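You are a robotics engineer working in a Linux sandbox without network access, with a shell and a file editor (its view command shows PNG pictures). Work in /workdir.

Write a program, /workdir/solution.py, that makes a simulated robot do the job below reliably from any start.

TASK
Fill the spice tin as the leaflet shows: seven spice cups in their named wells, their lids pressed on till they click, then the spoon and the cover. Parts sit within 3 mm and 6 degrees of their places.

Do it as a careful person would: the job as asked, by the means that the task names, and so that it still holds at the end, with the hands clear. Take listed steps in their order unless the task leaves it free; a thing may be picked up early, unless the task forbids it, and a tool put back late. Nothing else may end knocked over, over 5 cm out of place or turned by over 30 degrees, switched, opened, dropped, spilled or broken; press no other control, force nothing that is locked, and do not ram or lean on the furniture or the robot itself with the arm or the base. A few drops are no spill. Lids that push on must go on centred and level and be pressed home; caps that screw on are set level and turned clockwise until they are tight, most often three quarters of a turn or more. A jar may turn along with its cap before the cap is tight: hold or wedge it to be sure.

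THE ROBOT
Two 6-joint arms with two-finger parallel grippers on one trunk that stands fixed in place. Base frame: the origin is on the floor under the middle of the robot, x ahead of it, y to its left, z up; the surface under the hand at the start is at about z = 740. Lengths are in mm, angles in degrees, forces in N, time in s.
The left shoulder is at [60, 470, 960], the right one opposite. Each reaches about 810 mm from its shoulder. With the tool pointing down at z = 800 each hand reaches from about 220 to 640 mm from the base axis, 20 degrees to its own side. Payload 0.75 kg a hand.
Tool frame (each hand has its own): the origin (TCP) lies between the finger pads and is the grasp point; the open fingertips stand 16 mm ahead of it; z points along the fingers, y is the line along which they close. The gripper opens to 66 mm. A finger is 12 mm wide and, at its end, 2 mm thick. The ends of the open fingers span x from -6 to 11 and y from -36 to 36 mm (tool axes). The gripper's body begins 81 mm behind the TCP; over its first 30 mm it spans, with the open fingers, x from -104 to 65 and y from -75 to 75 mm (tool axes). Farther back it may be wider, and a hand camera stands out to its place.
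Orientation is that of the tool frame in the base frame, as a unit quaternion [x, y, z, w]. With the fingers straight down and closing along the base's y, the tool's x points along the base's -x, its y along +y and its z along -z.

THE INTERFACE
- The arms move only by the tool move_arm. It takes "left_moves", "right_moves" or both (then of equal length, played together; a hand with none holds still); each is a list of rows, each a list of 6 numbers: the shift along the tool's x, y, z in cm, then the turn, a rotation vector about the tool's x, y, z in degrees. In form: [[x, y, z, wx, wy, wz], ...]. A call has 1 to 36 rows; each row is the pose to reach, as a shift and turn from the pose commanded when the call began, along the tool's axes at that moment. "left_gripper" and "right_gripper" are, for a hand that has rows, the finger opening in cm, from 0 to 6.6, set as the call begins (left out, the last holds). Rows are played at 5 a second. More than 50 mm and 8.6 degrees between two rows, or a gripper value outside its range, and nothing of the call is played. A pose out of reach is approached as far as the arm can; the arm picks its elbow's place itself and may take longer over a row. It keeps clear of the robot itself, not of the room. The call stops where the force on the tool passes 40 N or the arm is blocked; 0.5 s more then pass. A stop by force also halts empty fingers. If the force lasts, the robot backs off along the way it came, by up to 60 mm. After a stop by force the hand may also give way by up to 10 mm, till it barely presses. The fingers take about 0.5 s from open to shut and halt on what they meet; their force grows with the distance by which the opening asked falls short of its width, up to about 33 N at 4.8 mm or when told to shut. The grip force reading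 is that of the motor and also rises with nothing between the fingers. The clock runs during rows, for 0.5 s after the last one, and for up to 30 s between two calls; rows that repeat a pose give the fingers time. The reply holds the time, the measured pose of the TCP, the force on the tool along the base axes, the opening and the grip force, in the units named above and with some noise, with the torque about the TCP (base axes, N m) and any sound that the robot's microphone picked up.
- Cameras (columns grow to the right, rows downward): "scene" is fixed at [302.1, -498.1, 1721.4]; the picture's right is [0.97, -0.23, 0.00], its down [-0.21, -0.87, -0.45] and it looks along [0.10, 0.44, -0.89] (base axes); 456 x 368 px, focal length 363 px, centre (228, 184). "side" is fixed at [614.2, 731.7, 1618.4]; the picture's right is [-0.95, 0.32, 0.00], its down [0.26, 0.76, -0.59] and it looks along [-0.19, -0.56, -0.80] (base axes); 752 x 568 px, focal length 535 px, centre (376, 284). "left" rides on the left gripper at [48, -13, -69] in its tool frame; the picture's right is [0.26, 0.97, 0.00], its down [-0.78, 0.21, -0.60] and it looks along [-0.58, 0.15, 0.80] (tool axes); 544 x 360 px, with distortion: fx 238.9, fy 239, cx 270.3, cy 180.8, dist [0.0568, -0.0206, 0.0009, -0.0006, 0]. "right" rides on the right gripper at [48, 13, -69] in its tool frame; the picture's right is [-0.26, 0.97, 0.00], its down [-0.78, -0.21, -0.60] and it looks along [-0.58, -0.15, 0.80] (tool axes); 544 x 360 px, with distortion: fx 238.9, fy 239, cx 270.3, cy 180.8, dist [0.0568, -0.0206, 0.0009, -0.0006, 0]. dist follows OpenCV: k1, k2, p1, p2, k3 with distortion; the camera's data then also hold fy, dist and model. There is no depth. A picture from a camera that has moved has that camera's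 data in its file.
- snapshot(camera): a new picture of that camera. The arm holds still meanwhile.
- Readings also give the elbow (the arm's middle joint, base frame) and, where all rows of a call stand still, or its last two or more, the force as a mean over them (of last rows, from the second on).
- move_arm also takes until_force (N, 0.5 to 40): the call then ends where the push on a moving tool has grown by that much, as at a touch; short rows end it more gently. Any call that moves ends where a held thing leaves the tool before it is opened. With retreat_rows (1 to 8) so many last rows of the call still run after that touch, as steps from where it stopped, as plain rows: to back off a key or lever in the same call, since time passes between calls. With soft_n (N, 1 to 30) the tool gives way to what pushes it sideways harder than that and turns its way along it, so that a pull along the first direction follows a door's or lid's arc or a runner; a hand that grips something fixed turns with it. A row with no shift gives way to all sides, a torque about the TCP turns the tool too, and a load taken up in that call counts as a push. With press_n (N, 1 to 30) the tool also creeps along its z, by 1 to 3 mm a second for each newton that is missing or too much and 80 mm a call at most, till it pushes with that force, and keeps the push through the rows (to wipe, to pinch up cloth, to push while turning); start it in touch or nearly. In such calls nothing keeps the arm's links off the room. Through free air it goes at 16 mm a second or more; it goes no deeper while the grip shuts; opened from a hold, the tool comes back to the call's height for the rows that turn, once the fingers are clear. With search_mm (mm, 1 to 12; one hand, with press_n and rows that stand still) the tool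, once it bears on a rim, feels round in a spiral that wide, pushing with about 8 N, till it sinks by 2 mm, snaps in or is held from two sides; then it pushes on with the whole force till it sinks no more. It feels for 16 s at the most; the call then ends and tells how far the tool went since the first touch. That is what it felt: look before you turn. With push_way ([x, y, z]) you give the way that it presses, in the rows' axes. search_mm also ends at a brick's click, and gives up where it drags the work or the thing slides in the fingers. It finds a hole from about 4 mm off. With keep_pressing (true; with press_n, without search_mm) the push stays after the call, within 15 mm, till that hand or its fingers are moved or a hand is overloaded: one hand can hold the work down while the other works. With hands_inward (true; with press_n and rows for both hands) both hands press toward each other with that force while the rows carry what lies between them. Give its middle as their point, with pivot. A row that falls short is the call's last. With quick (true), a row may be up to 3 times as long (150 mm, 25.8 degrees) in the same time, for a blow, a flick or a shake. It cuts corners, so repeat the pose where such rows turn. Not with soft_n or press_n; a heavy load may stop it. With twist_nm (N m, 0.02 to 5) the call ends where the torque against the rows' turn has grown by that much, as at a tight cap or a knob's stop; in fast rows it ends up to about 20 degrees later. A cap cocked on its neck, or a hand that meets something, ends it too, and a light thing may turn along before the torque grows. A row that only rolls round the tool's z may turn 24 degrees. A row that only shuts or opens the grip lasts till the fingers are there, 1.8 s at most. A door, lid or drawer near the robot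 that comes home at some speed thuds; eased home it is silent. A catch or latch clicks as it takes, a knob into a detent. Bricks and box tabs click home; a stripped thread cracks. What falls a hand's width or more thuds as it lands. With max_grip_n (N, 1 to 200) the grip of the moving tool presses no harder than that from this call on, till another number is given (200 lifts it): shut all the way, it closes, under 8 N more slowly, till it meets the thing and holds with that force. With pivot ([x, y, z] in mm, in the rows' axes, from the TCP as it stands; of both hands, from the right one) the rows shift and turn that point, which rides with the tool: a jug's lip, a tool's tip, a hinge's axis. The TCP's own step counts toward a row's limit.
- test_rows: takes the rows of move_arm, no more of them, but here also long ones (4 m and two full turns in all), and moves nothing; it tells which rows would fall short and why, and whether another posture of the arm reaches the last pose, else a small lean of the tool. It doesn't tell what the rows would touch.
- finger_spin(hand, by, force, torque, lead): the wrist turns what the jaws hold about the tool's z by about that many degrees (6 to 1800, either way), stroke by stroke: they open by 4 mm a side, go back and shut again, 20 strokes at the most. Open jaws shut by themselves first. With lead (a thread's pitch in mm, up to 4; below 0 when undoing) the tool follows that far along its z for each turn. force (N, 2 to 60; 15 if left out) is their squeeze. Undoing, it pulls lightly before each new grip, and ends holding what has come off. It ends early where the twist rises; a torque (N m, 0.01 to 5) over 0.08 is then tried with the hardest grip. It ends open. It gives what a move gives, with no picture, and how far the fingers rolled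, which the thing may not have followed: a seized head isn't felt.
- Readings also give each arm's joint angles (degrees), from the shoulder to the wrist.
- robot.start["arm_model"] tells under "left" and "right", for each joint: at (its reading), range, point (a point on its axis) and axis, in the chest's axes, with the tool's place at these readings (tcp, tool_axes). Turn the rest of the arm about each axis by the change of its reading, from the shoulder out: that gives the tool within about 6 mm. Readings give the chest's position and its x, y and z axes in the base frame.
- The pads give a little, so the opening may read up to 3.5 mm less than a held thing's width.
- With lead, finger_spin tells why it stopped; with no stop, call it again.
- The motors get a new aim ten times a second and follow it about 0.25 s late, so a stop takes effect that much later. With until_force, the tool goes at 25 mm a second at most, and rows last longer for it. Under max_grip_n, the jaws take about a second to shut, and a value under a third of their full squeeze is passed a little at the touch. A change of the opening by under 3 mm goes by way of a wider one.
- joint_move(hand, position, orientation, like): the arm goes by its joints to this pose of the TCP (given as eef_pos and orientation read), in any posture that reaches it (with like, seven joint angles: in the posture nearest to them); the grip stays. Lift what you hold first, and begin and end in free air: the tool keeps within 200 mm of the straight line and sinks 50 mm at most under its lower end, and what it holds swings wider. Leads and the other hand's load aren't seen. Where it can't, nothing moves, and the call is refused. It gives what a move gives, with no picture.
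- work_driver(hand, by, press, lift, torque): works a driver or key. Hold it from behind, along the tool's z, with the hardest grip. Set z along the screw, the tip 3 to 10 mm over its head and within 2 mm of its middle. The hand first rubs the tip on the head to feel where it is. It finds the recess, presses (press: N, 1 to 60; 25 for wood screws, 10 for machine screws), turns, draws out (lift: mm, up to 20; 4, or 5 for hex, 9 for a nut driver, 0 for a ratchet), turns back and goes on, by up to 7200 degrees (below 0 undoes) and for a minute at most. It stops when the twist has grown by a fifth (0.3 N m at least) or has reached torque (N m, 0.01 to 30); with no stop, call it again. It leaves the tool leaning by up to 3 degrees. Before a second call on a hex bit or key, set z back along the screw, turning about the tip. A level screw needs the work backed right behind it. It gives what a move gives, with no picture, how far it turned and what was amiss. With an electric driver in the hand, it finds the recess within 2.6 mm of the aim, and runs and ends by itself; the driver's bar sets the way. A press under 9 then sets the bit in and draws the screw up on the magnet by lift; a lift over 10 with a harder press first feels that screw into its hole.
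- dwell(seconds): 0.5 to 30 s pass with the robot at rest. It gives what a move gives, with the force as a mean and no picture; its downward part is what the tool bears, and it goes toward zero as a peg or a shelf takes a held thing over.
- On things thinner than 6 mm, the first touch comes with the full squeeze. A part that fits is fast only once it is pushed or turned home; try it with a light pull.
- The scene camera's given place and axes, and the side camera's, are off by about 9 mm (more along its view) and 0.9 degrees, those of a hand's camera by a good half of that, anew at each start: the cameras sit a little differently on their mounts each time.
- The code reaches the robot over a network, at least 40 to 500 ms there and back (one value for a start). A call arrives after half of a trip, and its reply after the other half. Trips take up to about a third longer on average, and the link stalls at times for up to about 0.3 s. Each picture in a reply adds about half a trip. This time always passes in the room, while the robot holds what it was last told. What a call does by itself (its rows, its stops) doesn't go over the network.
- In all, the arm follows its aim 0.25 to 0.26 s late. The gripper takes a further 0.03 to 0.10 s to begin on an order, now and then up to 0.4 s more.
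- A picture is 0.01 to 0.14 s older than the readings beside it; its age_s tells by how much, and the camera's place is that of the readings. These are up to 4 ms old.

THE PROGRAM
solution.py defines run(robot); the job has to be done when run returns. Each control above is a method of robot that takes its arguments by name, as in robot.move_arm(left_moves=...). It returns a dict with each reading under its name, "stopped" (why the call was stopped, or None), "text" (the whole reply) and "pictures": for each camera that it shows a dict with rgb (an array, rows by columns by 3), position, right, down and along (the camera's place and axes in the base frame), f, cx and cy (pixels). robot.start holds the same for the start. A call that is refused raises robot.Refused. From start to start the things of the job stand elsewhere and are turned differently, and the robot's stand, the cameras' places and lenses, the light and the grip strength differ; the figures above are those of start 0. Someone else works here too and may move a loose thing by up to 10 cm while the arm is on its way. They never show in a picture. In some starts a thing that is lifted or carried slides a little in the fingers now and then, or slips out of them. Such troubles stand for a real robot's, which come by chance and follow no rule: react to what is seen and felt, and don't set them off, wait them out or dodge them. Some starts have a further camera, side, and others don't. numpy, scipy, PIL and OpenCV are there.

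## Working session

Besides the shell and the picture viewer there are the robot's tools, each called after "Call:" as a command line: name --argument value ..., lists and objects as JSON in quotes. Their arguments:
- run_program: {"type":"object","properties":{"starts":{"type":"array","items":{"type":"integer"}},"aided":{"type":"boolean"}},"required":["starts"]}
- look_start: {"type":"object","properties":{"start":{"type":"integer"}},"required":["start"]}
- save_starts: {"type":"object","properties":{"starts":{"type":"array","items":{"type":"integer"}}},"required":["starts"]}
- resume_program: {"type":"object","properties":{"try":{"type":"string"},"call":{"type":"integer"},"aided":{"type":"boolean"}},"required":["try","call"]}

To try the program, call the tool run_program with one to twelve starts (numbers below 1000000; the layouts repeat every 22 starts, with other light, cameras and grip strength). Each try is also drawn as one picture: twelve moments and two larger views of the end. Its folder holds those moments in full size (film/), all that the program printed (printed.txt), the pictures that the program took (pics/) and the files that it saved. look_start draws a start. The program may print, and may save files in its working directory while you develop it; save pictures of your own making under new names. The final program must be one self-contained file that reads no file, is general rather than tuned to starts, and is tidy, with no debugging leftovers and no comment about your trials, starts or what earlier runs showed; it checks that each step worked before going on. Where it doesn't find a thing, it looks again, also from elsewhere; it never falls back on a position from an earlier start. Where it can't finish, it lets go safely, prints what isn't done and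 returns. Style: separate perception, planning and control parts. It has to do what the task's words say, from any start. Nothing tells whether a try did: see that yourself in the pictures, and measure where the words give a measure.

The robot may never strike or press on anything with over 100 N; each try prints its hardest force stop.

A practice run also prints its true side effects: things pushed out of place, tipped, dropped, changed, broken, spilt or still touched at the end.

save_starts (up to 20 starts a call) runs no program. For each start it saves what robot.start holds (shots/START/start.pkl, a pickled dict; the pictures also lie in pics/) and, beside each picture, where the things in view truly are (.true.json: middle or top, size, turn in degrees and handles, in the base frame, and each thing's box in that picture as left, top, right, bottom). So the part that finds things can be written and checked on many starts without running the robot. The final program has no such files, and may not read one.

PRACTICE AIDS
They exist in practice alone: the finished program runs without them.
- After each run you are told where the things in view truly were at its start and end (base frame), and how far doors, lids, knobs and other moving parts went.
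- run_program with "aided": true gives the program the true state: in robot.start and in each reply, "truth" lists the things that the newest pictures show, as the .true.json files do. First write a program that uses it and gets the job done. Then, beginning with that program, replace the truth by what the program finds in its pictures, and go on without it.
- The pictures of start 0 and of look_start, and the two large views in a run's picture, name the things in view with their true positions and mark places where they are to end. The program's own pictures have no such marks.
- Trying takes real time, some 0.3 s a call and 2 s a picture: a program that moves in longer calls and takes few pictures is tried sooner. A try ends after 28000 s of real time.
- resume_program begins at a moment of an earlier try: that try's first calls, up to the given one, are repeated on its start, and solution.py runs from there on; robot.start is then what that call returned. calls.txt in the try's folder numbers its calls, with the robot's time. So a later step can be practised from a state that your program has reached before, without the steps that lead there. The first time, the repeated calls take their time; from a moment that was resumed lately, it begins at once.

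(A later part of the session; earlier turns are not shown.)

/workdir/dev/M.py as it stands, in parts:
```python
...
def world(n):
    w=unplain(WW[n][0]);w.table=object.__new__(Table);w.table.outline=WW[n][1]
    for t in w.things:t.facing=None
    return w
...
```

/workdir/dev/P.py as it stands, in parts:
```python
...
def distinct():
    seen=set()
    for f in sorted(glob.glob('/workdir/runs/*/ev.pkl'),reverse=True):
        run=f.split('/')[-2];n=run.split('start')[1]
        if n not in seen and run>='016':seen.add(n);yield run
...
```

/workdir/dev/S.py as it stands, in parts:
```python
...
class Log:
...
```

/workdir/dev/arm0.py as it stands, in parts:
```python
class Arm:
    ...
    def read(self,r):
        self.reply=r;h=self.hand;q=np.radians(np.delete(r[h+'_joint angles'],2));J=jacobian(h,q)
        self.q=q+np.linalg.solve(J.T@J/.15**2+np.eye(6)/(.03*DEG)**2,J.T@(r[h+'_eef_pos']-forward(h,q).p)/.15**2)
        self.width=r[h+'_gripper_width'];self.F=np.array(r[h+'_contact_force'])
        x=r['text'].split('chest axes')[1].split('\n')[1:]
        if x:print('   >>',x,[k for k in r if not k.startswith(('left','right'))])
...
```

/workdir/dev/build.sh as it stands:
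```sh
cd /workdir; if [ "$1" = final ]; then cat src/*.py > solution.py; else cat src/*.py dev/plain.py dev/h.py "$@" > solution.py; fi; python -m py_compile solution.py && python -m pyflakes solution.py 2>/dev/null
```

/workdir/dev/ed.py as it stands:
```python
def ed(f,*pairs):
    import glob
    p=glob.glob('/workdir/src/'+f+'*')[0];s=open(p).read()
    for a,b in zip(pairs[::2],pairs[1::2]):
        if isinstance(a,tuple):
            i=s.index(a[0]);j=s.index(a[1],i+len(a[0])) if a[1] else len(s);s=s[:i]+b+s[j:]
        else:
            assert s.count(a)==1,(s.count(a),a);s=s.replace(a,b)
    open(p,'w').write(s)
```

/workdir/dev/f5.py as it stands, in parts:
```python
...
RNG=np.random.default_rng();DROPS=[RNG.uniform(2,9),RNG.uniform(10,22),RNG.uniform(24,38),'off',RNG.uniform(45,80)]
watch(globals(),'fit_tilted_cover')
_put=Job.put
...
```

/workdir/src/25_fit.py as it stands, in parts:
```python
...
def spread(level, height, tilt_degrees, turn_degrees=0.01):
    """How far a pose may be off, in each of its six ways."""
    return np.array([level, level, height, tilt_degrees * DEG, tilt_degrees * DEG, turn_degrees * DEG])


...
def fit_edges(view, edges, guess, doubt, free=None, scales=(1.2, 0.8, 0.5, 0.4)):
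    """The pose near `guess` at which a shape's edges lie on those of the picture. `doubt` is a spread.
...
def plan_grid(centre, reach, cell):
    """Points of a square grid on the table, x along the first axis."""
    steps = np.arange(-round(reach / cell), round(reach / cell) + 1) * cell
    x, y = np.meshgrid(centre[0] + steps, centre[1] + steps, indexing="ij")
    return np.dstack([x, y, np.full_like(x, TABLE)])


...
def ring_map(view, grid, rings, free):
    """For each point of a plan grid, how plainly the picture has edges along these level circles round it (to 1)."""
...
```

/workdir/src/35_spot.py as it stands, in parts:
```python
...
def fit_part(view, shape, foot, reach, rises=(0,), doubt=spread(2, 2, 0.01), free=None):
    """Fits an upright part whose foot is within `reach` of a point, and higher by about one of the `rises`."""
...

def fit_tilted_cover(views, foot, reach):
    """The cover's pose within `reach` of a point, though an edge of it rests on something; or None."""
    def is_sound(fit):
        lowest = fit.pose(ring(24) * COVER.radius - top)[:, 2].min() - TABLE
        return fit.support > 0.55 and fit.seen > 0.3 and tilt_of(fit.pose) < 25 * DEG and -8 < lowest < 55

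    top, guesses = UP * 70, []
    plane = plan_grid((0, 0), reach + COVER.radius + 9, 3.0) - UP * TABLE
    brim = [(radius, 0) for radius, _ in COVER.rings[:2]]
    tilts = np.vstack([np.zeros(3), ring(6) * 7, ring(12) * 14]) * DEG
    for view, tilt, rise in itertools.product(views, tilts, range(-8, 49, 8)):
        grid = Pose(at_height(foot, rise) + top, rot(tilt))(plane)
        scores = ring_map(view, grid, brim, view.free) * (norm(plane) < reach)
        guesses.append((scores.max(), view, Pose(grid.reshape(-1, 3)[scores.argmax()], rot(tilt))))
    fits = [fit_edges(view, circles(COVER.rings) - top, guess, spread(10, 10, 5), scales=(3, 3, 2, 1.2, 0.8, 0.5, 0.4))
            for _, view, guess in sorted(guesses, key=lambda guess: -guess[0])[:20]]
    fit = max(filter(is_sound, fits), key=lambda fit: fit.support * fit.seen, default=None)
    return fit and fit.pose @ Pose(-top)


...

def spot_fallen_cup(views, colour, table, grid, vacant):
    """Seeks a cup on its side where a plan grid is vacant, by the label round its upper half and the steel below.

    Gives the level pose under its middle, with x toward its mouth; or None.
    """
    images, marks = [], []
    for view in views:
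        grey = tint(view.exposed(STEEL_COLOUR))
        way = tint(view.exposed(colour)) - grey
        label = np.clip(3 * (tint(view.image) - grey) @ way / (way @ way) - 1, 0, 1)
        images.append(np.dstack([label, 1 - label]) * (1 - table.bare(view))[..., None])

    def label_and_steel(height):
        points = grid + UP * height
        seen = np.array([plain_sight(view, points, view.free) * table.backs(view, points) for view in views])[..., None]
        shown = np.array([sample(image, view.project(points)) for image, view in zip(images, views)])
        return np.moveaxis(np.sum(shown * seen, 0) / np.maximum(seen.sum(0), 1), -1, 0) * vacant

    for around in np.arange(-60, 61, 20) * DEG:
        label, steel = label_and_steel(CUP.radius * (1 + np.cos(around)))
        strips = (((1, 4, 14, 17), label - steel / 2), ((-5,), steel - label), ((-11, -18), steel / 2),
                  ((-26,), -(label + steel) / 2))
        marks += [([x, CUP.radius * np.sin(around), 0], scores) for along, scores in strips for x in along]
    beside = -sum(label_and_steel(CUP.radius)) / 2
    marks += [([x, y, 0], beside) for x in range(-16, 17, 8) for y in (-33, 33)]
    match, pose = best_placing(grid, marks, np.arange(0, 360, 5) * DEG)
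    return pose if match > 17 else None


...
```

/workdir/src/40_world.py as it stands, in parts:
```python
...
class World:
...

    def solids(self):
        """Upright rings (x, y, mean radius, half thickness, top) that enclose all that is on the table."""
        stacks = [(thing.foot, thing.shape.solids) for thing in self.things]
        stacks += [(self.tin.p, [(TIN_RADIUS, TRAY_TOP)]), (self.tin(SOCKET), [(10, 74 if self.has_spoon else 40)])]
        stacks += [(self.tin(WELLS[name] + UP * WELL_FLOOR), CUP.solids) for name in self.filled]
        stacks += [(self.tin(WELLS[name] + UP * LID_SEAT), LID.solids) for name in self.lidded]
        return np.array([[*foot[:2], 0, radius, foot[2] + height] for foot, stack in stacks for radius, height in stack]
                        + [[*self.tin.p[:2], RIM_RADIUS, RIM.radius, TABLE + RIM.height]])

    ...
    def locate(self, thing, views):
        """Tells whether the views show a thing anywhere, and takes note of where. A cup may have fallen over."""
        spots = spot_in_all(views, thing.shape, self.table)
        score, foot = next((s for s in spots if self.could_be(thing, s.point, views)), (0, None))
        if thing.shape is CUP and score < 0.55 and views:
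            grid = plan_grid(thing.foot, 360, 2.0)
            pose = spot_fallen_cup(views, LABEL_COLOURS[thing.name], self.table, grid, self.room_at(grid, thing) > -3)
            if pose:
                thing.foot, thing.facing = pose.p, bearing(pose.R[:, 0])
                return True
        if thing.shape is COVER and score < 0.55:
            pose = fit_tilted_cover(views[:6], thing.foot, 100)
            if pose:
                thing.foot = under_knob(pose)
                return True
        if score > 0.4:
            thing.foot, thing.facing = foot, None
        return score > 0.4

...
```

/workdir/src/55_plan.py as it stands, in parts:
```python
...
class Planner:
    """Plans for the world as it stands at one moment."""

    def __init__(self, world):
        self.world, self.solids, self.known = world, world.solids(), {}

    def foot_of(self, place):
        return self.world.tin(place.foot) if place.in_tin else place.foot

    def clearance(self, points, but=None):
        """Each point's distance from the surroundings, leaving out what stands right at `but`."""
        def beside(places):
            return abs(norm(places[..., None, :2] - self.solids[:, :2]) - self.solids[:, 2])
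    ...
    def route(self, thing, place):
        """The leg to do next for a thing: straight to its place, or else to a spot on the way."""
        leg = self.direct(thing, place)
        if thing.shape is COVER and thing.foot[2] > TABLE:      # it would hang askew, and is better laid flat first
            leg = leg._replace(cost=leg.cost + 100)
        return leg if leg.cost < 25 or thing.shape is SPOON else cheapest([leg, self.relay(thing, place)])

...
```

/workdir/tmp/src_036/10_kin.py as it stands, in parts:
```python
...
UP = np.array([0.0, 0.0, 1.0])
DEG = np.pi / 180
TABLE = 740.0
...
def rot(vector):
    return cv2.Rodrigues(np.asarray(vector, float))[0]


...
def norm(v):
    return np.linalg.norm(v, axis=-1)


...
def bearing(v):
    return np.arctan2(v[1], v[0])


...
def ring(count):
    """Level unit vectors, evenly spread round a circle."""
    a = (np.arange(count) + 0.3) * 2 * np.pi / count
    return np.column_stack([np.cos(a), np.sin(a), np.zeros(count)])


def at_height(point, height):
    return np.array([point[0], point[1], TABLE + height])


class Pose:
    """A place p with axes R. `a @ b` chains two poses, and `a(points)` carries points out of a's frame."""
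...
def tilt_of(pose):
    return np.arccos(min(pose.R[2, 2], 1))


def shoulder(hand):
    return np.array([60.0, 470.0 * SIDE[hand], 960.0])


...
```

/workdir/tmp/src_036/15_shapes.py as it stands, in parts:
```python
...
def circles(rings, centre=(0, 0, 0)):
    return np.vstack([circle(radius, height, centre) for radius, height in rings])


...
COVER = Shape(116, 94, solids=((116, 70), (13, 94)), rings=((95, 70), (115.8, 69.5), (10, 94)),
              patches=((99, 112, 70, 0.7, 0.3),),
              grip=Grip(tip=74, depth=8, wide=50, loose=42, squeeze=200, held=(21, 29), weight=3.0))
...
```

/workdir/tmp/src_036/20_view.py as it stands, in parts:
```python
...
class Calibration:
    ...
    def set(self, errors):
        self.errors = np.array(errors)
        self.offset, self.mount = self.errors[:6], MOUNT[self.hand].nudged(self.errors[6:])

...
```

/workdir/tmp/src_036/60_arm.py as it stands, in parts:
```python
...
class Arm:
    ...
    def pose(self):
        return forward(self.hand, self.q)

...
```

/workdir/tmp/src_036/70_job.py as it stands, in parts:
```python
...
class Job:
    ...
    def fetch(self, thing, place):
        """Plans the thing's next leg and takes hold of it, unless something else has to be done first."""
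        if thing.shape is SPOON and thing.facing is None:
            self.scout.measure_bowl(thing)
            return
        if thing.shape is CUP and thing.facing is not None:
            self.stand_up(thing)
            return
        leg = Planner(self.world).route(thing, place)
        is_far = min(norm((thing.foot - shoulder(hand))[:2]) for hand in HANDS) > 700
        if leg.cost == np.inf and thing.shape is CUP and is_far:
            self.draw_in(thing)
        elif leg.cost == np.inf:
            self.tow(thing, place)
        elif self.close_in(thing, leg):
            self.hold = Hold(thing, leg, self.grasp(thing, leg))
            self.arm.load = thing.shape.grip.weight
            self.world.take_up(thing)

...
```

```bash
cd /workdir/dev && python - <<'E'
from ed import ed
ed('35',('def fit_tilted_cover(','def spot_fallen_cup'),'''def spot_propped_cover(views, around, reach):
    """Seeks the cover within `reach` of a point, tilted as it is when an edge of it rests on something.

    Gives the foot that it would have if it hung upright from where its knob is; or None.
    """
    def is_sound(fit):
        lowest = fit.pose(ring(24) * COVER.radius - top)[:, 2].min() - TABLE
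        return fit.support > 0.55 and fit.seen > 0.3 and tilt_of(fit.pose) < 25 * DEG and -8 < lowest < 55

    top, brim, guesses = UP * 70, [(radius, 0) for radius, _ in COVER.rings[:2]], []
    plane = plan_grid((0, 0), reach + COVER.radius + 9, 3.0) - UP * TABLE
    tilts = np.vstack([np.zeros(3), ring(6) * 7, ring(12) * 14]) * DEG
    for view, tilt, rise in itertools.product(views, tilts, range(-8, 49, 8)):
        grid = Pose(at_height(around, rise) + top, rot(tilt))(plane)
        scores = ring_map(view, grid, brim, view.free) * (norm(plane) < reach)
        guesses.append((scores.max(), view, Pose(grid.reshape(-1, 3)[scores.argmax()], rot(tilt))))
    fits = [fit_edges(view, circles(COVER.rings) - top, guess, spread(10, 10, 5), scales=(3, 3, 2, 1.2, 0.8, 0.5, 0.4))
            for _, view, guess in sorted(guesses, key=lambda guess: -guess[0])[:20]]
    fit = max(filter(is_sound, fits), key=lambda fit: fit.support * fit.seen, default=None)
    if fit is None:
        return None
    foot = fit.pose(UP * 12) - UP * 12 - top
    return foot if foot[2] > TABLE + 4 else at_height(foot, 0)


def pinpoint(view, shape, foot, within):
    """Just where a part stands, if that is near a point; or None."""
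    fit = fit_part(view, shape._replace(rings=shape.rings + shape.faint_rings), foot, 40, doubt=spread(3, 1, 0.01))
    propped = spot_propped_cover([view], foot, 30) if shape is COVER and fit.support < 0.7 else None
    if propped is not None:
        return propped if norm(propped - foot) < within else None
    return np.r_[fit.pose.p[:2], foot[2]] if fit.support > 0.3 and norm(fit.pose.p - foot) < within else None


''')
ed('40','''and takes note of where. A cup may have fallen over."""''','''and takes note of where.

        A cup may have fallen over, and the cover may be propped up.
        """''',('        if thing.shape is COVER and score < 0.55:','        if score > 0.4:'),'''        if thing.shape is COVER and score < 0.55:
            propped = spot_propped_cover(views[:6], thing.foot, 120)
            if propped is not None:
                thing.foot = propped
                return True
''','''    def solids(self):''','''    def solids(self, but=None):''','for thing in self.things]\n        stacks += [(self.tin.p','for thing in self.things if thing is not but]\n        stacks += [(self.tin.p')
ed('55','''    """Plans for the world as it stands at one moment."""

    def __init__(self, world):
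        self.world, self.solids, self.known = world, world.solids(), {}''','''    """Plans for the world as it stands at one moment. A thing that is `leaving` its spot is not in the way there."""

    def __init__(self, world, leaving=None):
        self.world, self.solids, self.known = world, world.solids(but=leaving), {}''')
ed('70','leg = Planner(self.world).route(thing, place)','leg = Planner(self.world, leaving=thing).route(thing, place)')
E
sed -i "s/fit_tilted_cover/spot_propped_cover/; s/DROPS=\[.*/DROPS=[RNG.uniform(0,6),RNG.uniform(24,42),'off',RNG.uniform(45,80)]/" f5.py
cat > t70.py <<'E'
from P import *
S=[]
for r in distinct():
    if r<'018':continue
    import re
    T=open('/workdir/runs/%s/trace.txt'%r).read().split('BRING cover')
    if len(T)>1:S+=[(float(x),r[4:]) for x in re.findall(r' 40 -> fit\(.* s([\d.]+)/',T[1])[:2]]
print(len(S),sorted(S)[:8])
E
python t70.py; python t12.py "range(0,22,2)" > ../tmp/a.txt & python t12.py "range(1,22,2)" > ../tmp/b.txt; wait; cat ../tmp/a.txt ../tmp/b.txt | grep -c "FAIL\|!!"; cat ../tmp/a.txt ../tmp/b.txt | wc -l; cd ..; sh dev/build.sh dev/f5.py
```

```text
63 [(0.79, 'start16'), (0.83, 'start124'), (0.85, 'start152'), (0.87, 'start129'), (0.87, 'start3'), (0.87, 'start6'), (0.88, 'start127'), (0.88, 'start13')]
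0
22
```

Call:
run_program --starts '[200,0,4,6,10,13,17,19]' --aided true

```text
start 200: the program ran to its end; ended at 1130 s after 656 calls; force stops 0; side effects: none; picture: runs/039_start200/film.png
truly, at the start (base frame, mm): spice tin middle [556.0, 8.0, 760.0], turned 91.0 degrees; garam masala cup middle [751.0, 461.0, 761.0], turned 133.0 degrees; turmeric cup middle [412.0, 377.0, 761.0], turned 20.0 degrees; chilli cup middle [343.0, 265.0, 761.0], turned -7.0 degrees; cardamom cup middle [479.0, 487.0, 761.0], turned -72.0 degrees; mustard cup middle [392.0, 523.0, 761.0], turned 80.0 degrees; coriander cup middle [702.0, 353.0, 761.0], turned -172.0 degrees; mace cup middle [302.0, 380.0, 761.0], turned 145.0 degrees; spice spoon middle [399.0, -149.0, 774.0], turned -84.0 degrees; tin cover middle [583.0, -338.0, 787.0], turned -3.0 degrees; cup lid middle [296.0, 118.0, 751.0], turned -175.0 degrees; cup lid middle [314.0, 41.0, 751.0], turned 179.0 degrees; cup lid middle [383.0, 154.0, 751.0], turned 162.0 degrees; cup lid middle [341.0, -42.0, 751.0], turned -51.0 degrees; cup lid middle [370.0, -269.0, 751.0], turned -80.0 degrees; cup lid middle [373.0, -356.0, 751.0], turned -110.0 degrees
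truly, at the end (base frame, mm): spice tin middle [527.0, -67.0, 760.0], turned 87.0 degrees; garam masala cup middle [528.0, -66.0, 765.0], turned 80.0 degrees; turmeric cup middle [531.0, 1.0, 765.0], turned 49.0 degrees; chilli cup middle [471.0, -30.0, 765.0], turned 34.0 degrees; cardamom cup middle [467.0, -99.0, 765.0], turned -84.0 degrees; mustard cup middle [524.0, -134.0, 765.0], turned 12.0 degrees; coriander cup middle [584.0, -103.0, 765.0], turned 94.0 degrees; mace cup middle [587.0, -35.0, 765.0], turned 172.0 degrees; spice spoon middle [615.0, -72.0, 786.0], turned -92.0 degrees; tin cover middle [527.0, -66.0, 801.0], turned 9.0 degrees; cup lid middle [587.0, -35.0, 793.0], turned -113.0 degrees; cup lid middle [471.0, -30.0, 793.0], turned -134.0 degrees; cup lid middle [531.0, 1.0, 793.0], turned -160.0 degrees; cup lid middle [467.0, -99.0, 793.0], turned -96.0 degrees; cup lid middle [584.0, -103.0, 793.0], turned -121.0 degrees; cup lid middle [524.0, -134.0, 793.0], turned -147.0 degrees
Setback: the mustard cup is not where it was.
Setback: injected slip.
Setback: injected slip.
Setback: the cover is not where it was.
Setback: injected slip.
The tin is filled and covered.

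start 0: the program ran to its end; ended at 838 s after 508 calls; force stops 0; side effects: none; picture: runs/039_start0/film.png
truly, at the start (base frame, mm): spice tin middle [560.0, 84.0, 760.0], turned -90.0 degrees; garam masala cup middle [573.0, 494.0, 761.0], turned 113.0 degrees; turmeric cup middle [476.0, 548.0, 761.0], turned -6.0 degrees; chilli cup middle [351.0, 309.0, 761.0], turned 8.0 degrees; cardamom cup middle [754.0, 382.0, 761.0], turned -99.0 degrees; mustard cup middle [422.0, 469.0, 761.0], turned -3.0 degrees; coriander cup middle [608.0, 280.0, 761.0], turned -20.0 degrees; mace cup middle [513.0, 387.0, 761.0], turned 93.0 degrees; spice spoon middle [438.0, -70.0, 774.0], turned -90.0 degrees; tin cover middle [550.0, -210.0, 787.0], turned -90.0 degrees; cup lid middle [354.0, 202.0, 751.0], turned 163.0 degrees; cup lid middle [331.0, 451.0, 751.0], turned -104.0 degrees; cup lid middle [363.0, 28.0, 751.0], turned -63.0 degrees; cup lid middle [365.0, -68.0, 751.0], turned -81.0 degrees; cup lid middle [351.0, -223.0, 751.0], turned -105.0 degrees; cup lid middle [304.0, -372.0, 751.0], turned 114.0 degrees
truly, at the end (base frame, mm): spice tin middle [560.0, 84.0, 760.0], turned -90.0 degrees; garam masala cup middle [561.0, 84.0, 765.0], turned 103.0 degrees; turmeric cup middle [561.0, 17.0, 765.0], turned -6.0 degrees; chilli cup middle [619.0, 49.0, 765.0], turned 35.0 degrees; cardamom cup middle [620.0, 118.0, 765.0], turned -142.0 degrees; mustard cup middle [560.0, 153.0, 765.0], turned -11.0 degrees; coriander cup middle [501.0, 117.0, 765.0], turned -46.0 degrees; mace cup middle [502.0, 49.0, 765.0], turned 114.0 degrees; spice spoon middle [471.0, 84.0, 786.0], turned -89.0 degrees; tin cover middle [561.0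, 85.0, 801.0], turned -103.0 degrees; cup lid middle [620.0, 118.0, 793.0], turned -139.0 degrees; cup lid middle [619.0, 49.0, 793.0], turned -77.0 degrees; cup lid middle [560.0, 153.0, 793.0], turned -27.0 degrees; cup lid middle [561.0, 84.0, 793.0], turned -59.0 degrees; cup lid middle [501.0, 117.0, 793.0], turned -135.0 degrees; cup lid middle [502.0, 49.0, 793.0], turned 71.0 degrees
Setback: injected slip.
Setback: injected slip.
The tin is filled and covered.

start 4: the program ran to its end; ended at 1228 s after 595 calls; force stops 0; side effects: none; picture: runs/039_start4/film.png
truly, at the start (base frame, mm): spice tin middle [517.0, 71.0, 760.0], turned -93.0 degrees; garam masala cup middle [341.0, 250.0, 761.0], turned -91.0 degrees; turmeric cup middle [360.0, 447.0, 761.0], turned 180.0 degrees; chilli cup middle [353.0, 355.0, 761.0], turned 85.0 degrees; cardamom cup middle [277.0, 447.0, 761.0], turned 89.0 degrees; mustard cup middle [470.0, 516.0, 761.0], turned -178.0 degrees; coriander cup middle [721.0, 305.0, 761.0], turned 84.0 degrees; mace cup middle [642.0, 457.0, 761.0], turned -98.0 degrees; spice spoon middle [404.0, -106.0, 774.0], turned -99.0 degrees; tin cover middle [500.0, -260.0, 787.0], turned -90.0 degrees; cup lid middle [468.0, 354.0, 751.0], turned 152.0 degrees; cup lid middle [343.0, 148.0, 751.0], turned 96.0 degrees; cup lid middle [246.0, 33.0, 751.0], turned -106.0 degrees; cup lid middle [326.0, -113.0, 751.0], turned -65.0 degrees; cup lid middle [330.0, -232.0, 751.0], turned -30.0 degrees; cup lid middle [329.0, -349.0, 751.0], turned -131.0 degrees
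truly, at the end (base frame, mm): spice tin middle [519.0, 70.0, 760.0], turned -93.0 degrees; garam masala cup middle [519.0, 69.0, 765.0], turned -58.0 degrees; turmeric cup middle [515.0, 3.0, 765.0], turned -150.0 degrees; chilli cup middle [575.0, 33.0, 765.0], turned 132.0 degrees; cardamom cup middle [580.0, 100.0, 765.0], turned 171.0 degrees; mustard cup middle [523.0, 137.0, 765.0], turned 157.0 degrees; coriander cup middle [462.0, 106.0, 765.0], turned 24.0 degrees; mace cup middle [459.0, 39.0, 765.0], turned -161.0 degrees; spice spoon middle [430.0, 74.0, 786.0], turned -93.0 degrees; tin cover middle [520.0, 69.0, 801.0], turned -82.0 degrees; cup lid middle [523.0, 137.0, 793.0], turned 174.0 degrees; cup lid middle [519.0, 69.0, 793.0], turned 146.0 degrees; cup lid middle [575.0, 33.0, 793.0], turned -38.0 degrees; cup lid middle [580.0, 100.0, 793.0], turned -35.0 degrees; cup lid middle [462.0, 106.0, 793.0], turned -36.0 degrees; cup lid middle [459.0, 39.0, 793.0], turned -168.0 degrees
Setback: injected slip.
Setback: injected slip.
Setback: injected slip.
The tin is filled and covered.

start 6: the program ran to its end; ended at 851 s after 484 calls; force stops 0; side effects: none; picture: runs/039_start6/film.png
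truly, at the start (base frame, mm): spice tin middle [470.0, 150.0, 760.0], turned -93.0 degrees; garam masala cup middle [538.0, 324.0, 761.0], turned -1.0 degrees; turmeric cup middle [354.0, 435.0, 761.0], turned -90.0 degrees; chilli cup middle [619.0, 453.0, 761.0], turned -129.0 degrees; cardamom cup middle [262.0, 320.0, 761.0], turned 90.0 degrees; mustard cup middle [414.0, 564.0, 761.0], turned 57.0 degrees; coriander cup middle [586.0, 578.0, 761.0], turned -39.0 degrees; mace cup middle [262.0, 429.0, 761.0], turned -124.0 degrees; spice spoon middle [347.0, -65.0, 774.0], turned -73.0 degrees; tin cover middle [548.0, -240.0, 787.0], turned 90.0 degrees; cup lid middle [292.0, 231.0, 751.0], turned -78.0 degrees; cup lid middle [370.0, -149.0, 751.0], turned 31.0 degrees; cup lid middle [247.0, -123.0, 751.0], turned 65.0 degrees; cup lid middle [300.0, -241.0, 751.0], turned -87.0 degrees; cup lid middle [325.0, -368.0, 751.0], turned 32.0 degrees; black salt cup middle [413.0, 340.0, 761.0], turned 0.0 degrees
truly, at the end (base frame, mm): spice tin middle [472.0, 149.0, 760.0], turned -94.0 degrees; garam masala cup middle [472.0, 149.0, 765.0], turned -17.0 degrees; turmeric cup middle [469.0, 82.0, 765.0], turned -100.0 degrees; chilli cup middle [528.0, 111.0, 765.0], turned -153.0 degrees; cardamom cup middle [533.0, 179.0, 765.0], turned 145.0 degrees; mustard cup middle [477.0, 216.0, 765.0], turned 26.0 degrees; coriander cup middle [416.0, 186.0, 765.0], turned -96.0 degrees; mace cup middle [412.0, 118.0, 765.0], turned -128.0 degrees; spice spoon middle [384.0, 154.0, 786.0], turned -94.0 degrees; tin cover middle [472.0, 148.0, 801.0], turned 78.0 degrees; cup lid middle [533.0, 179.0, 793.0], turned -10.0 degrees; cup lid middle [416.0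, 186.0, 793.0], turned -5.0 degrees; cup lid middle [477.0, 216.0, 793.0], turned 106.0 degrees; cup lid middle [412.0, 118.0, 793.0], turned -131.0 degrees; cup lid middle [469.0, 82.0, 793.0], turned -3.0 degrees; black salt cup middle [413.0, 340.0, 761.0], turned 0.0 degrees
Setback: injected slip.
Setback: injected slip.
The tin is filled and covered.

start 10: the program ran to its end; ended at 1093 s after 626 calls; force stops 0; side effects: none; picture: runs/039_start10/film.png
truly, at the start (base frame, mm): spice tin middle [500.0, -36.0, 760.0], turned 177.0 degrees; garam masala cup middle [274.0, 458.0, 761.0], turned 82.0 degrees; turmeric cup middle [443.0, 447.0, 761.0], turned 20.0 degrees; chilli cup middle [311.0, 156.0, 761.0], turned -6.0 degrees; cardamom cup middle [709.0, 337.0, 761.0], turned -97.0 degrees; mustard cup middle [244.0, 296.0, 761.0], turned 107.0 degrees; coriander cup middle [493.0, 166.0, 761.0], turned -61.0 degrees; mace cup middle [352.0, 363.0, 761.0], turned 42.0 degrees; spice spoon middle [405.0, -203.0, 774.0], turned -97.0 degrees; tin cover middle [526.0, -427.0, 787.0], turned 17.0 degrees; cup lid middle [324.0, -266.0, 751.0], turned -130.0 degrees; cup lid middle [251.0, 23.0, 751.0], turned 169.0 degrees; cup lid middle [294.0, -128.0, 751.0], turned 85.0 degrees; cup lid middle [324.0, -357.0, 751.0], turned 26.0 degrees; cup lid middle [232.0, -288.0, 751.0], turned 158.0 degrees; cup lid middle [228.0, -398.0, 751.0], turned -60.0 degrees
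truly, at the end (base frame, mm): spice tin middle [502.0, -39.0, 760.0], turned 178.0 degrees; garam masala cup middle [502.0, -40.0, 765.0], turned 123.0 degrees; turmeric cup middle [434.0, -35.0, 765.0], turned 25.0 degrees; chilli cup middle [465.0, -96.0, 765.0], turned -31.0 degrees; cardamom cup middle [534.0, -98.0, 765.0], turned 146.0 degrees; mustard cup middle [569.0, -43.0, 765.0], turned 138.0 degrees; coriander cup middle [538.0, 18.0, 765.0], turned -9.0 degrees; mace cup middle [470.0, 20.0, 765.0], turned 44.0 degrees; spice spoon middle [506.0, 50.0, 786.0], turned 177.0 degrees; tin cover middle [503.0, -40.0, 801.0], turned 23.0 degrees; cup lid middle [534.0, -98.0, 793.0], turned -153.0 degrees; cup lid middle [538.0, 18.0, 793.0], turned -132.0 degrees; cup lid middle [434.0, -35.0, 793.0], turned 43.0 degrees; cup lid middle [465.0, -96.0, 793.0], turned -9.0 degrees; cup lid middle [502.0, -40.0, 793.0], turned 72.0 degrees; cup lid middle [569.0, -43.0, 793.0], turned -154.0 degrees
Setback: injected slip.
Setback: injected slip.
Setback: injected slip.
The tin is filled and covered.

start 13: the program ran to its end; ended at 962 s after 578 calls; force stops 0; side effects: none; picture: runs/039_start13/film.png
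truly, at the start (base frame, mm): spice tin middle [468.0, 90.0, 760.0], turned -88.0 degrees; garam masala cup middle [514.0, 273.0, 761.0], turned -44.0 degrees; turmeric cup middle [380.0, 600.0, 761.0], turned -73.0 degrees; chilli cup middle [289.0, 246.0, 761.0], turned 131.0 degrees; cardamom cup middle [523.0, 477.0, 761.0], turned 119.0 degrees; mustard cup middle [263.0, 490.0, 761.0], turned 57.0 degrees; coriander cup middle [388.0, 472.0, 761.0], turned -138.0 degrees; mace cup middle [330.0, 357.0, 761.0], turned 52.0 degrees; spice spoon middle [353.0, -72.0, 774.0], turned -92.0 degrees; tin cover middle [472.0, -241.0, 787.0], turned -83.0 degrees; cup lid middle [239.0, 352.0, 751.0], turned -133.0 degrees; cup lid middle [252.0, -249.0, 751.0], turned 51.0 degrees; cup lid middle [265.0, -4.0, 751.0], turned -63.0 degrees; cup lid middle [291.0, 143.0, 751.0], turned 147.0 degrees; cup lid middle [307.0, -433.0, 751.0], turned 175.0 degrees; cup lid middle [269.0, -120.0, 751.0], turned -65.0 degrees
truly, at the end (base frame, mm): spice tin middle [470.0, 87.0, 760.0], turned -88.0 degrees; garam masala cup middle [470.0, 87.0, 765.0], turned -34.0 degrees; turmeric cup middle [473.0, 20.0, 765.0], turned -130.0 degrees; chilli cup middle [529.0, 55.0, 765.0], turned -152.0 degrees; cardamom cup middle [529.0, 122.0, 765.0], turned 94.0 degrees; mustard cup middle [469.0, 154.0, 765.0], turned 100.0 degrees; coriander cup middle [411.0, 119.0, 765.0], turned -134.0 degrees; mace cup middle [413.0, 51.0, 765.0], turned 67.0 degrees; tin cover middle [470.0, 86.0, 801.0], turned -117.0 degrees; cup lid middle [529.0, 55.0, 793.0], turned -65.0 degrees; cup lid middle [413.0, 51.0, 793.0], turned -8.0 degrees; cup lid middle [529.0, 122.0, 793.0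], turned 3.0 degrees; cup lid middle [470.0, 87.0, 793.0], turned -154.0 degrees; cup lid middle [411.0, 119.0, 793.0], turned 154.0 degrees; cup lid middle [469.0, 154.0, 793.0], turned -44.0 degrees; cup lid middle [473.0, 20.0, 793.0], turned -144.0 degrees
Setback: injected slip.
Setback: injected slip.
Setback: injected slip.
The tin is filled and covered.

start 17: the program ran to its end; ended at 209 s after 103 calls; force stops 0; side effects: none; picture: runs/039_start17/film.png
truly, at the start (base frame, mm): spice tin middle [487.0, 106.0, 760.0], turned -93.0 degrees; garam masala cup middle [318.0, 589.0, 761.0], turned 86.0 degrees; turmeric cup middle [467.0, 582.0, 761.0], turned -36.0 degrees; chilli cup middle [314.0, 330.0, 761.0], turned 179.0 degrees; cardamom cup middle [754.0, 480.0, 761.0], turned -53.0 degrees; mustard cup middle [610.0, 282.0, 761.0], turned 51.0 degrees; coriander cup middle [706.0, 361.0, 761.0], turned -69.0 degrees; mace cup middle [415.0, 444.0, 761.0], turned -142.0 degrees; spice spoon middle [446.0, -63.0, 774.0], turned -116.0 degrees; tin cover middle [554.0, -249.0, 787.0], turned -91.0 degrees; cup lid middle [317.0, 191.0, 751.0], turned -103.0 degrees; cup lid middle [299.0, 96.0, 751.0], turned 26.0 degrees; cup lid middle [361.0, -308.0, 751.0], turned -162.0 degrees; cup lid middle [340.0, -79.0, 751.0], turned 37.0 degrees; cup lid middle [331.0, -212.0, 751.0], turned -87.0 degrees; cup lid middle [309.0, -397.0, 751.0], turned -126.0 degrees
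truly, at the end (base frame, mm): spice tin middle [487.0, 106.0, 760.0], turned -93.0 degrees; garam masala cup middle [486.0, 106.0, 765.0], turned 68.0 degrees; turmeric cup middle [467.0, 582.0, 761.0], turned -36.0 degrees; chilli cup middle [314.0, 330.0, 761.0], turned 179.0 degrees; cardamom cup middle [817.0, 435.0, 761.0], turned -48.0 degrees; mustard cup middle [610.0, 282.0, 761.0], turned 51.0 degrees; coriander cup middle [706.0, 361.0, 761.0], turned -69.0 degrees; mace cup middle [415.0, 444.0, 761.0], turned -142.0 degrees; spice spoon middle [446.0, -63.0, 774.0], turned -116.0 degrees; tin cover middle [554.0, -249.0, 787.0], turned -91.0 degrees; cup lid middle [317.0, 191.0, 751.0], turned -103.0 degrees; cup lid middle [299.0, 96.0, 751.0], turned 26.0 degrees; cup lid middle [361.0, -308.0, 751.0], turned -162.0 degrees; cup lid middle [340.0, -79.0, 751.0], turned 37.0 degrees; cup lid middle [331.0, -212.0, 751.0], turned -87.0 degrees; cup lid middle [309.0, -397.0, 751.0], turned -126.0 degrees
Setback: the cardamom cup is not where it was.
Giving up: the cardamom cup is out of reach.
Not done: the cardamom cup is not in its well; the chilli cup is not in its well; the turmeric cup is not in its well; the mace cup is not in its well; the coriander cup is not in its well; the mustard cup is not in its well; the garam masala cup has no lid on; the cardamom cup has no lid on; the chilli cup has no lid on; the turmeric cup has no lid on; the mace cup has no lid on; the coriander cup has no lid on; the mustard cup has no lid on; the spoon is not in its socket; the cover is not on

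start 19: the program ran to its end; ended at 1387 s after 604 calls; force stops 0; side effects: none; picture: runs/039_start19/film.png
truly, at the start (base frame, mm): spice tin middle [470.0, -9.0, 760.0], turned -87.0 degrees; garam masala cup middle [595.0, 171.0, 761.0], turned 17.0 degrees; turmeric cup middle [516.0, 415.0, 761.0], turned 31.0 degrees; chilli cup middle [291.0, 300.0, 761.0], turned -68.0 degrees; cardamom cup middle [417.0, 340.0, 761.0], turned 169.0 degrees; mustard cup middle [321.0, 462.0, 761.0], turned -9.0 degrees; coriander cup middle [645.0, 297.0, 761.0], turned 134.0 degrees; mace cup middle [504.0, 182.0, 761.0], turned -28.0 degrees; spice spoon middle [338.0, -170.0, 774.0], turned -90.0 degrees; tin cover middle [480.0, -322.0, 787.0], turned -95.0 degrees; cup lid middle [325.0, 168.0, 751.0], turned -87.0 degrees; cup lid middle [255.0, -195.0, 751.0], turned -53.0 degrees; cup lid middle [262.0, -70.0, 751.0], turned 3.0 degrees; cup lid middle [235.0, -284.0, 751.0], turned 143.0 degrees; cup lid middle [248.0, -459.0, 751.0], turned -173.0 degrees; cup lid middle [266.0, -374.0, 751.0], turned -88.0 degrees
truly, at the end (base frame, mm): spice tin middle [470.0, -8.0, 760.0], turned -87.0 degrees; garam masala cup middle [471.0, -9.0, 765.0], turned -7.0 degrees; turmeric cup middle [516.0, 415.0, 761.0], turned 31.0 degrees; chilli cup middle [280.0, 306.0, 761.0], turned -54.0 degrees; cardamom cup middle [417.0, 340.0, 761.0], turned 169.0 degrees; mustard cup middle [321.0, 462.0, 761.0], turned -9.0 degrees; coriander cup middle [645.0, 297.0, 761.0], turned 134.0 degrees; mace cup middle [508.0, 527.0, 761.0], turned 73.0 degrees; spice spoon middle [338.0, -170.0, 774.0], turned -90.0 degrees; tin cover middle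 [480.0, -322.0, 787.0], turned -95.0 degrees; cup lid middle [325.0, 168.0, 751.0], turned -87.0 degrees; cup lid middle [255.0, -195.0, 751.0], turned -53.0 degrees; cup lid middle [262.0, -70.0, 751.0], turned 3.0 degrees; cup lid middle [235.0, -284.0, 751.0], turned 143.0 degrees; cup lid middle [248.0, -459.0, 751.0], turned -173.0 degrees; cup lid middle [266.0, -374.0, 751.0], turned -88.0 degrees
Setback: the move stopped: stopped in row 4 (left hand): the held thing left the tool; the commanded pose is now the measured one.
Setback: the fingers got no proper hold.
Setback: the fingers got no proper hold.
Setback: the move stopped: stopped in row 9 (left hand): the held thing left the tool; the commanded pose is now the measured one.
Giving up: the garam masala cup won't go to its place.
Not done: the garam masala cup is not in its well; the cardamom cup is not in its well; the chilli cup is not in its well; the turmeric cup is not in its well; the mace cup is not in its well; the coriander cup is not in its well; the mustard cup is not in its well; the garam masala cup has no lid on; the cardamom cup has no lid on; the chilli cup has no lid on; the turmeric cup has no lid on; the mace cup has no lid on; the coriander cup has no lid on; the mustard cup has no lid on; the spoon is not in its socket; the cover is not on
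```

```bash
cd /workdir; sed -n '/BRING garam/,$p' runs/039_start19/trace.txt | cut -c1-160 | head -64
```

```text
 126   72  BRING garam masala[596.3 172.  740. ]
 126   72   CLOSE_IN garam masala[596.3 172.  740. ] leg(left c4 l28 h-53>-79 tin)
 160   74    look v34 left [590.5 175.5 867.3] w 66.1 garam masala cup [595.0, 171.0, 761.0] tilt 0
 160   74    fit_part v34 ? [596.3 172.  740. ] 40 -> fit([596.1 172.5 740.8] t0.0 s1.00/1.00)
 160   74   = True
 160   74   GRASP garam masala[596.1 172.5 740. ] leg(left c4 l28 h-53>-79 tin)
 162   76    look v35 left [590.7 178.2 813.4] w 66.1 garam masala cup [595.0, 171.0, 761.0] tilt 0
 162   76    fit_part v35 ? [596.1 172.5 740. ] 40 -> fit([596.  172.4 740.7] t0.0 s0.93/1.00)
 163   77    settle [591.9 177.9 802.5] 1.50 -> None [591.4 178.6 801. ] F [-10.1   4.5   1.8] w 66.1
 166   79    lower [591.9 177.9 781.5] -> -2.46 [591.4 177.2 779.1] F [ 1.6 -1.9  2.7] w 66.1
 168   81    set_fingers 0 24 -> None [591.2 176.2 779.6] F [ 2.6 -1.9 -0.2] w 52.4
 168   81   = [-13.6  -0.2  37.6]
 168   81   PUT 
 172   83    look v36 left [470.1  -2.4 836. ] w 52.4 garam masala cup [470.0, -9.0, 818.0] tilt 0
 172   83    fit_part v36 CUP [471.5  -8.1 796.6] 6 -> fit([471.1  -8.3 797.6] t0.6 s0.79/0.71)
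 172   83    fit_held v36 CUP [-13.6  -0.2  37.6] -> [-12.9   0.1  36.8]
 172   83    track_tin v36 [471.7  -7.2 740. ] -> fit([471.4  -7.1 740.2] t0.1 s0.89/0.42)
 174   84    ** None stopped in row 4 (left hand): the held thing left the tool; the commanded pose is now the measured one
 174   84    !! settle Setback('the move stopped: stopped in row 4 (left hand): the held thing left the tool; the commanded pose is now the measured one')
 174   84    !! put Setback('the move stopped: stopped in row 4 (left hand): the held thing left the tool; the commanded pose is now the measured one')
 174   84   RECOVER 
 177   86    set_fingers 10.00 -> None [471.7  -3.8 807.9] F [ 1.  -2.2 -2.8] w 10.1
 180   88    FIND_AGAIN garam masala[470.2  -1.7 740. ]
 190   91     look v37 right [490.3 -19.1 930.4] w 66.1 garam masala cup [471.0, -9.0, 765.0] tilt 0
 193   93     look v38 right [541.4 -22.7 929.8] w 66.1 garam masala cup [471.0, -9.0, 765.0] tilt 0
 196   95     look v39 right [442.7 -22.6 929.2] w 66.1 garam masala cup [471.0, -9.0, 765.0] tilt 0
 196   95   FIND_AGAIN garam masala[ 364.2 -131.7  740. ]
 201   97    look v40 right [441.3 -97.7 931.8] w 66.1 garam masala cup [471.0, -9.0, 765.0] tilt 0
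 204   99    look v41 right [391.6 -97.3 929. ] w 66.1 spice spoon [338.0, -170.0, 774.0] tilt 0
 209  101    look v42 right [ 392.7 -171.9  930.9] w 66.1 spice spoon [338.0, -170.0, 774.0] tilt 0
 220  104    look v43 left [541.3   5.5 970.8] w 65.7 garam masala cup [471.0, -9.0, 765.0] tilt 0
 224  106    look v44 left [241.7 -67.7 970.3] w 65.7 cup lid [262.0, -70.0, 751.0] tilt 0
 228  108    look v45 left [291.3   6.9 971. ] w 65.7 cup lid [262.0, -70.0, 751.0] tilt 0
 244  111    look v46 right [ 490.4 -172.5  999.2] w 66.1 tin cover [480.0, -322.0, 787.0] tilt 0
 249  113    look v47 right [ 292.  -396.7  997.8] w 66.1 cup lid [266.0, -374.0, 751.0] tilt 0
 252  115    look v48 right [ 541.7 -248.1  998. ] w 66.1 tin cover [480.0, -322.0, 787.0] tilt 0
 255  117    look v49 right [ 541.8 -471.4 1000.3] w 66.1 tin cover [480.0, -322.0, 787.0] tilt 0
 258  119    look v50 right [ 540.3 -546.1  999.7] w 66.1 tin cover [480.0, -322.0, 787.0] tilt 0
 260  121    look v51 right [ 442.4 -473.3 1000.3] w 66.1 tin cover [480.0, -322.0, 787.0] tilt 0
 263  123    look v52 right [ 540.5 -547.   998.3] w 66.1 tin cover [480.0, -322.0, 787.0] tilt 0
 269  125    look v53 right [291.1  55.3 999.6] w 66.1 cup lid [325.0, 168.0, 751.0] tilt 0
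 287  128   settle [489.8 163.8 816.2] 1.50 -> None [491.1 163.9 817.6] F [ 1.8 -0.9  3.1] w 65.7
 294  132   lower [489.8 163.8 776.2] -> 0.91 [491.2 163.1 777.1] F [ 1.9 -1.8  2.3] w 65.7
 296  134   set_fingers 0 24 -> None [491.2 162.5 777.4] F [-2.5  2.3 -0.4] w 0.0
 296  134   RECOVER 
 299  136    set_fingers 10.00 -> None [491.5 162.5 777.8] F [ 4.1 -3.9  0.2] w 10.1
 302  137   FIND_AGAIN garam masala[490.2 164.3 740. ]
 305  139    look v54 left [492.1 157.5 932.2] w 65.9 mace cup [514.0, 188.0, 761.0] tilt 0
 308  141    look v55 left [442.1 230.8 928.9] w 65.9 mace cup [514.0, 188.0, 761.0] tilt 0
 312  143    look v56 left [540.7 234.1 930.8] w 65.9 mace cup [514.0, 188.0, 761.0] tilt 0
 324  146   settle [321.8 296.2 812.5] 1.50 -> None [322.7 296.1 812.2] F [-0.1 -0.2 -0.5] w 65.9
 330  150   lower [321.8 296.2 772.5] -> -0.04 [322.1 296.7 772.4] F [-4.7  2.   3.6] w 65.9
 332  152   set_fingers 0 24 -> None [323.3 296.1 773.2] F [-3.1  0.6 -0.1] w 0.0
 332  152   RECOVER 
 334  154    set_fingers 10.00 -> None [323.6 296.  773.3] F [-2.6  1.9  0.1] w 10.1
 336  155   FIND_AGAIN garam masala[314.2 298.3 740. ]
 346  158    look v57 left [340.  381.2 929. ] w 66.1 mustard cup [321.0, 462.0, 761.0] tilt 0
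 349  160    look v58 left [291.7 307.4 930.7] w 66.1 chilli cup [280.0, 306.0, 761.0] tilt 0
 352  162    look v59 left [392.6 307.6 930. ] w 66.1 cardamom cup [417.0, 340.0, 761.0] tilt 0
 359  164   settle [525.7 203.9 816.2] 1.50 -> None [526.5 203.3 817.9] F [ 1.6 -0.9  2.7] w 66.1
 366  168   lower [525.7 203.9 776.2] -> 0.97 [526.  204.3 777.2] F [ 0.8 -0.7  2.4] w 66.1
 368  170   set_fingers 0 24 -> None [526.5 204.5 776.9] F [ 1.9 -1.  -0.1] w 47.0
 378  173   lower [395.7 420.4 770.9] -> 0.31 [395.6 420.6 771.2] F [-3.9 -1.8  2.2] w 47.0
 380  175   set_fingers 66 -> None [396.3 421.  770.8] F [-2.1 -0.4 -0.3] w 66.1
```

```bash
cd /workdir && sed -n '/BRING cardamom/,$p' runs/039_start17/trace.txt | cut -c1-160 | head -40; grep -c "spice spoon" runs/039_start13/trace.txt; cd dev; python - <<'E'
from P import *
L=Log('039_start13')
print([(i,t['centre'],t['tilt']) for i,l in enumerate(L.pics) for t in l['truth'] if t['name']=='spice spoon'][-2:],len(L.pics))
E
```

```text
 189   93  BRING cardamom[761.4 474.3 740. ]
 189   93   CLOSE_IN cardamom[761.4 474.3 740. ] leg(left c7 l38 h-18>-82 tin)
 194   95    look v38 left [753.5 480.6 865.9] w 65.9 cardamom cup [754.0, 480.0, 761.0] tilt 0
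 194   95    fit_part v38 ? [761.4 474.3 740. ] 40 -> fit([760.2 474.8 740.9] t0.0 s0.76/1.00)
 194   95   = True
 194   95   GRASP cardamom[760.2 474.8 740. ] leg(left c7 l38 h-18>-82 tin)
 196   97    look v39 left [751.6 477.9 812.5] w 65.9 cardamom cup [817.0, 435.0, 761.0] tilt 0
 196   97    fit_part v39 ? [760.2 474.8 740. ] 40 -> fit([743.7 494.6 740. ] t0.0 s0.16/0.83)
 196   97    !! grasp Setback('the cardamom cup is not where it was')
 196   97   RECOVER 
 199   99    set_fingers 66 -> None [751.  477.8 811.6] F [ 2.   0.4 -1.7] w 65.9
 201  100   CLOSE_IN cardamom[760.2 474.8 740. ] leg(left c7 l38 h-18>-82 tin)
 202  102    look v40 left [751.6 477.1 864.4] w 65.9 cardamom cup [817.0, 435.0, 761.0] tilt 0
 202  102    MOVED cardamom [760.2 474.8 740. ] [823.8 428.5 740. ]
 202  102    fit_part v40 ? [823.8 428.5 740. ] 40 -> fit([823.4 428.5 740.3] t0.0 s0.65/1.00)
 202  102   = False
 202  102   !! bring Impasse('the cardamom cup is out of reach')
10
[(129, [381.0, 83.0, 786.0], 0), (130, [381.0, 83.0, 786.0], 0)] 131
```

```bash
cd /workdir/dev
cat > t71.py <<'E'
from P import *
import re
seen=set()
for f in sorted(glob.glob('/workdir/runs/0[123]*_start*/trace.txt')):
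    r=f.split('/')[-2]
    if r[:3] in('020','021','022','023','024','035'):continue
    for l in open(f):
        if 'MOVED' in l:
            a,b=[np.array(x.split(),float) for x in re.findall(r'\[([^\]]*)\]',l)];n=l.split('MOVED')[1].split('[')[0].strip();h='left' if a[1]>0 else 'right'
            k=(r[9:],n,round(b[0]/20))
            if k not in seen and norm(b-a)>25:seen.add(k);print(r[:3],r[9:],n[:5],'d%.0f'%norm(b-a),'dir%.0f'%(bearing(b-a)/DEG),'r%.0f>%.0f'%(norm((a-shoulder(h))[:2]),norm((b-shoulder(h))[:2])),end=' | ')
E
python t71.py; echo; cat M.py t61.py f4.py | cut -c1-260
```

```text
014 0 chill d82 dir-26 r338>419 | 016 5 lid d60 dir-58 r263>299 | 017 9 lid d60 dir45 r490>494 | 018 121 chill d66 dir126 r328>292 | 019 147 garam d74 dir46 r509>496 | 019 148 carda d51 dir-151 r631>593 | 019 154 musta d94 dir2 r368>462 | 032 1068 cover d87 dir0 r562>639 | 033 1087 turme d100 dir-52 r492>531 | 033 1103 lid d68 dir-107 r384>319 | 033 159 lid d55 dir90 r568>524 | 038 200 carda d76 dir104 r427>417 | 038 3 turme d58 dir114 r462>448 | 039 17 carda d79 dir-36 r700>765 | 039 200 musta d58 dir-40 r343>384 | 
from S import *
cv2.setNumThreads(1)
WW={**pickle.load(open('/workdir/tmp/worlds0.pkl','rb')),**pickle.load(open('/workdir/tmp/worlds1.pkl','rb'))}
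def world(n):
    w=unplain(WW[n][0]);w.table=object.__new__(Table);w.table.outline=WW[n][1]
    for t in w.things:t.facing=None
    return w
def moved(w,t,rng,gap=10):
    while 1:
        f=t.foot+rng.uniform(50,100)*heading(rng.uniform(0,7));r=t.shape.radius;a,lo,hi=w.leaflet
        if w.room_at(f,t)>r+gap and w.table.from_edge(f)>r+5 and max(a-f[0],lo-f[1],f[1]-hi)>r+gap-4:return f
def cases(n,k=12):
    "yields (world,thing,place) with the thing moved"
    w=world(n);rng=np.random.default_rng(n);T=truth(n)
    def each(t,pl,k):
        f0=t.foot
        for f in [moved(w,t,rng) for _ in range(k)]:
            t.foot=f;yield w,t,pl
        t.foot=f0;w.take_up(t)
    for name in WELLS:
        yield from each(w.named(name),cup_place(name),k);w.filled.append(name)
    for _ in WELLS:
        t,name=Planner(w).next_lid('left');yield from each(t,lid_place(name),k//3);w.lidded.append(name)
    w.named('spoon').facing=next(t['yaw'] for t in T if 'spoon' in t['name'])*DEG
    yield from each(w.named('spoon'),SPOON_PLACE,k);w.has_spoon=True
    yield from each(w.named('cover'),COVER_PLACE,k)
def pickable(P,t):
    return [(h,l,hd) for h in HANDS if norm((t.foot-shoulder(h))[:2])<790 for l in LEANS for hd in P.head_choices(h,t,t.foot,t.foot)[0] if P.stance_cost(h,t.shape,t.foot,hd,l,t.shape.grip.wide)<np.inf]
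from M import *
import collections
N=collections.Counter();bad=[]
for n in eval(sys.argv[1]):
    for w,t,pl in cases(n):
        kind='cup' if t.shape is CUP else t.name;N[kind]+=1;P=Planner(w)
        if P.direct(t,pl).cost<np.inf:continue
        pk=pickable(P,t)
        if pk and P.route(t,pl).cost<np.inf:continue
        why='nopick' if not pk else 'tow?';N[kind,why]+=1;bad.append((n,plain(w),w.things.index(t),plain(pl),why))
        if not pk:print(n,why,t.name,t.foot[:2].round(),'r%d room%d leaf%d'%(min(norm((t.foot-shoulder(h))[:2]) for h in HANDS),w.room_at(t.foot,t)-t.shape.radius,max(w.leaflet[0]-t.foot[0],w.leaflet[1]-t.foot[1],t.foot[1]-w.leaflet[2])-t.shape.radius),flush=T
print(N);pickle.dump(bad,open('/workdir/tmp/bad%s.pkl'%sys.argv[2],'wb'))
# first carries every cup to the end of the reach and slides it beyond; ends after the cups
SENT=set();RNG=np.random.default_rng()
watch(Job,'draw_in',True)
_d=Planner.drawing_in
def drawing_in(s,c):
    t=_d(s,c)
    if t.cost<np.inf:say('draw c%.0f r%.0f short%.0f'%(t.cost,norm((c.foot-shoulder(t.hand))[:2]),norm((t.start([3,0,9])-c.foot)[:2])),inverse(t.hand,t.start)/DEG)
    return t
Planner.drawing_in=drawing_in
_bring=Job.bring
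def send(j,t):
    w=j.world;f0=t.foot;r=(752,758,762,765,768,760,764)[len(SENT)];SENT.add(t.name)
    for a in RNG.permutation(np.arange(-14,12,2)):
        far=at_height(shoulder('left')+r*heading(a*DEG),0);near=far-40*heading(a*DEG)
        if min(w.room_at(far,t),w.room_at(near,t))<45 or w.table.from_edge(far)<40 or far[1]<w.leaflet[2]+42:continue
        t.foot=far;turn=_d(Planner(w),t);t.foot=f0
        leg=Planner(w).direct(t,Place(near,0,False),hands=['left'])
        if turn.cost<np.inf and leg.cost<np.inf and j.close_in(t,leg):
            j.hold=Hold(t,leg,j.grasp(t,leg));j.arm.load=.5;w.take_up(t);j.put();a=j.arm
            f=pinpoint(j.scout.look_from('left',aloft(turn.end)),CUP,near,20);say('## SEND',r,far)
            j.pinch(FAR_CUP,turn.end.shifted(f-near));a.line(turn.start,step=4,learn=False);j.let_go(FAR_CUP.grip);t.foot=far;return
def bring(j,t,p):
    if t.shape is not CUP:j.world.undone=lambda:[];raise Impasse('test over')
    try:send(j,t)
    except Setback as x:print('send:',x);j.troubled=True
    try:_bring(j,t,p)
    except Impasse as x:print(x);j.world.filled=type('L',(list,),dict(append=lambda s,n,bad=t.name:n==bad or list.append(s,n)))(j.world.filled)
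Job.bring=bring
```

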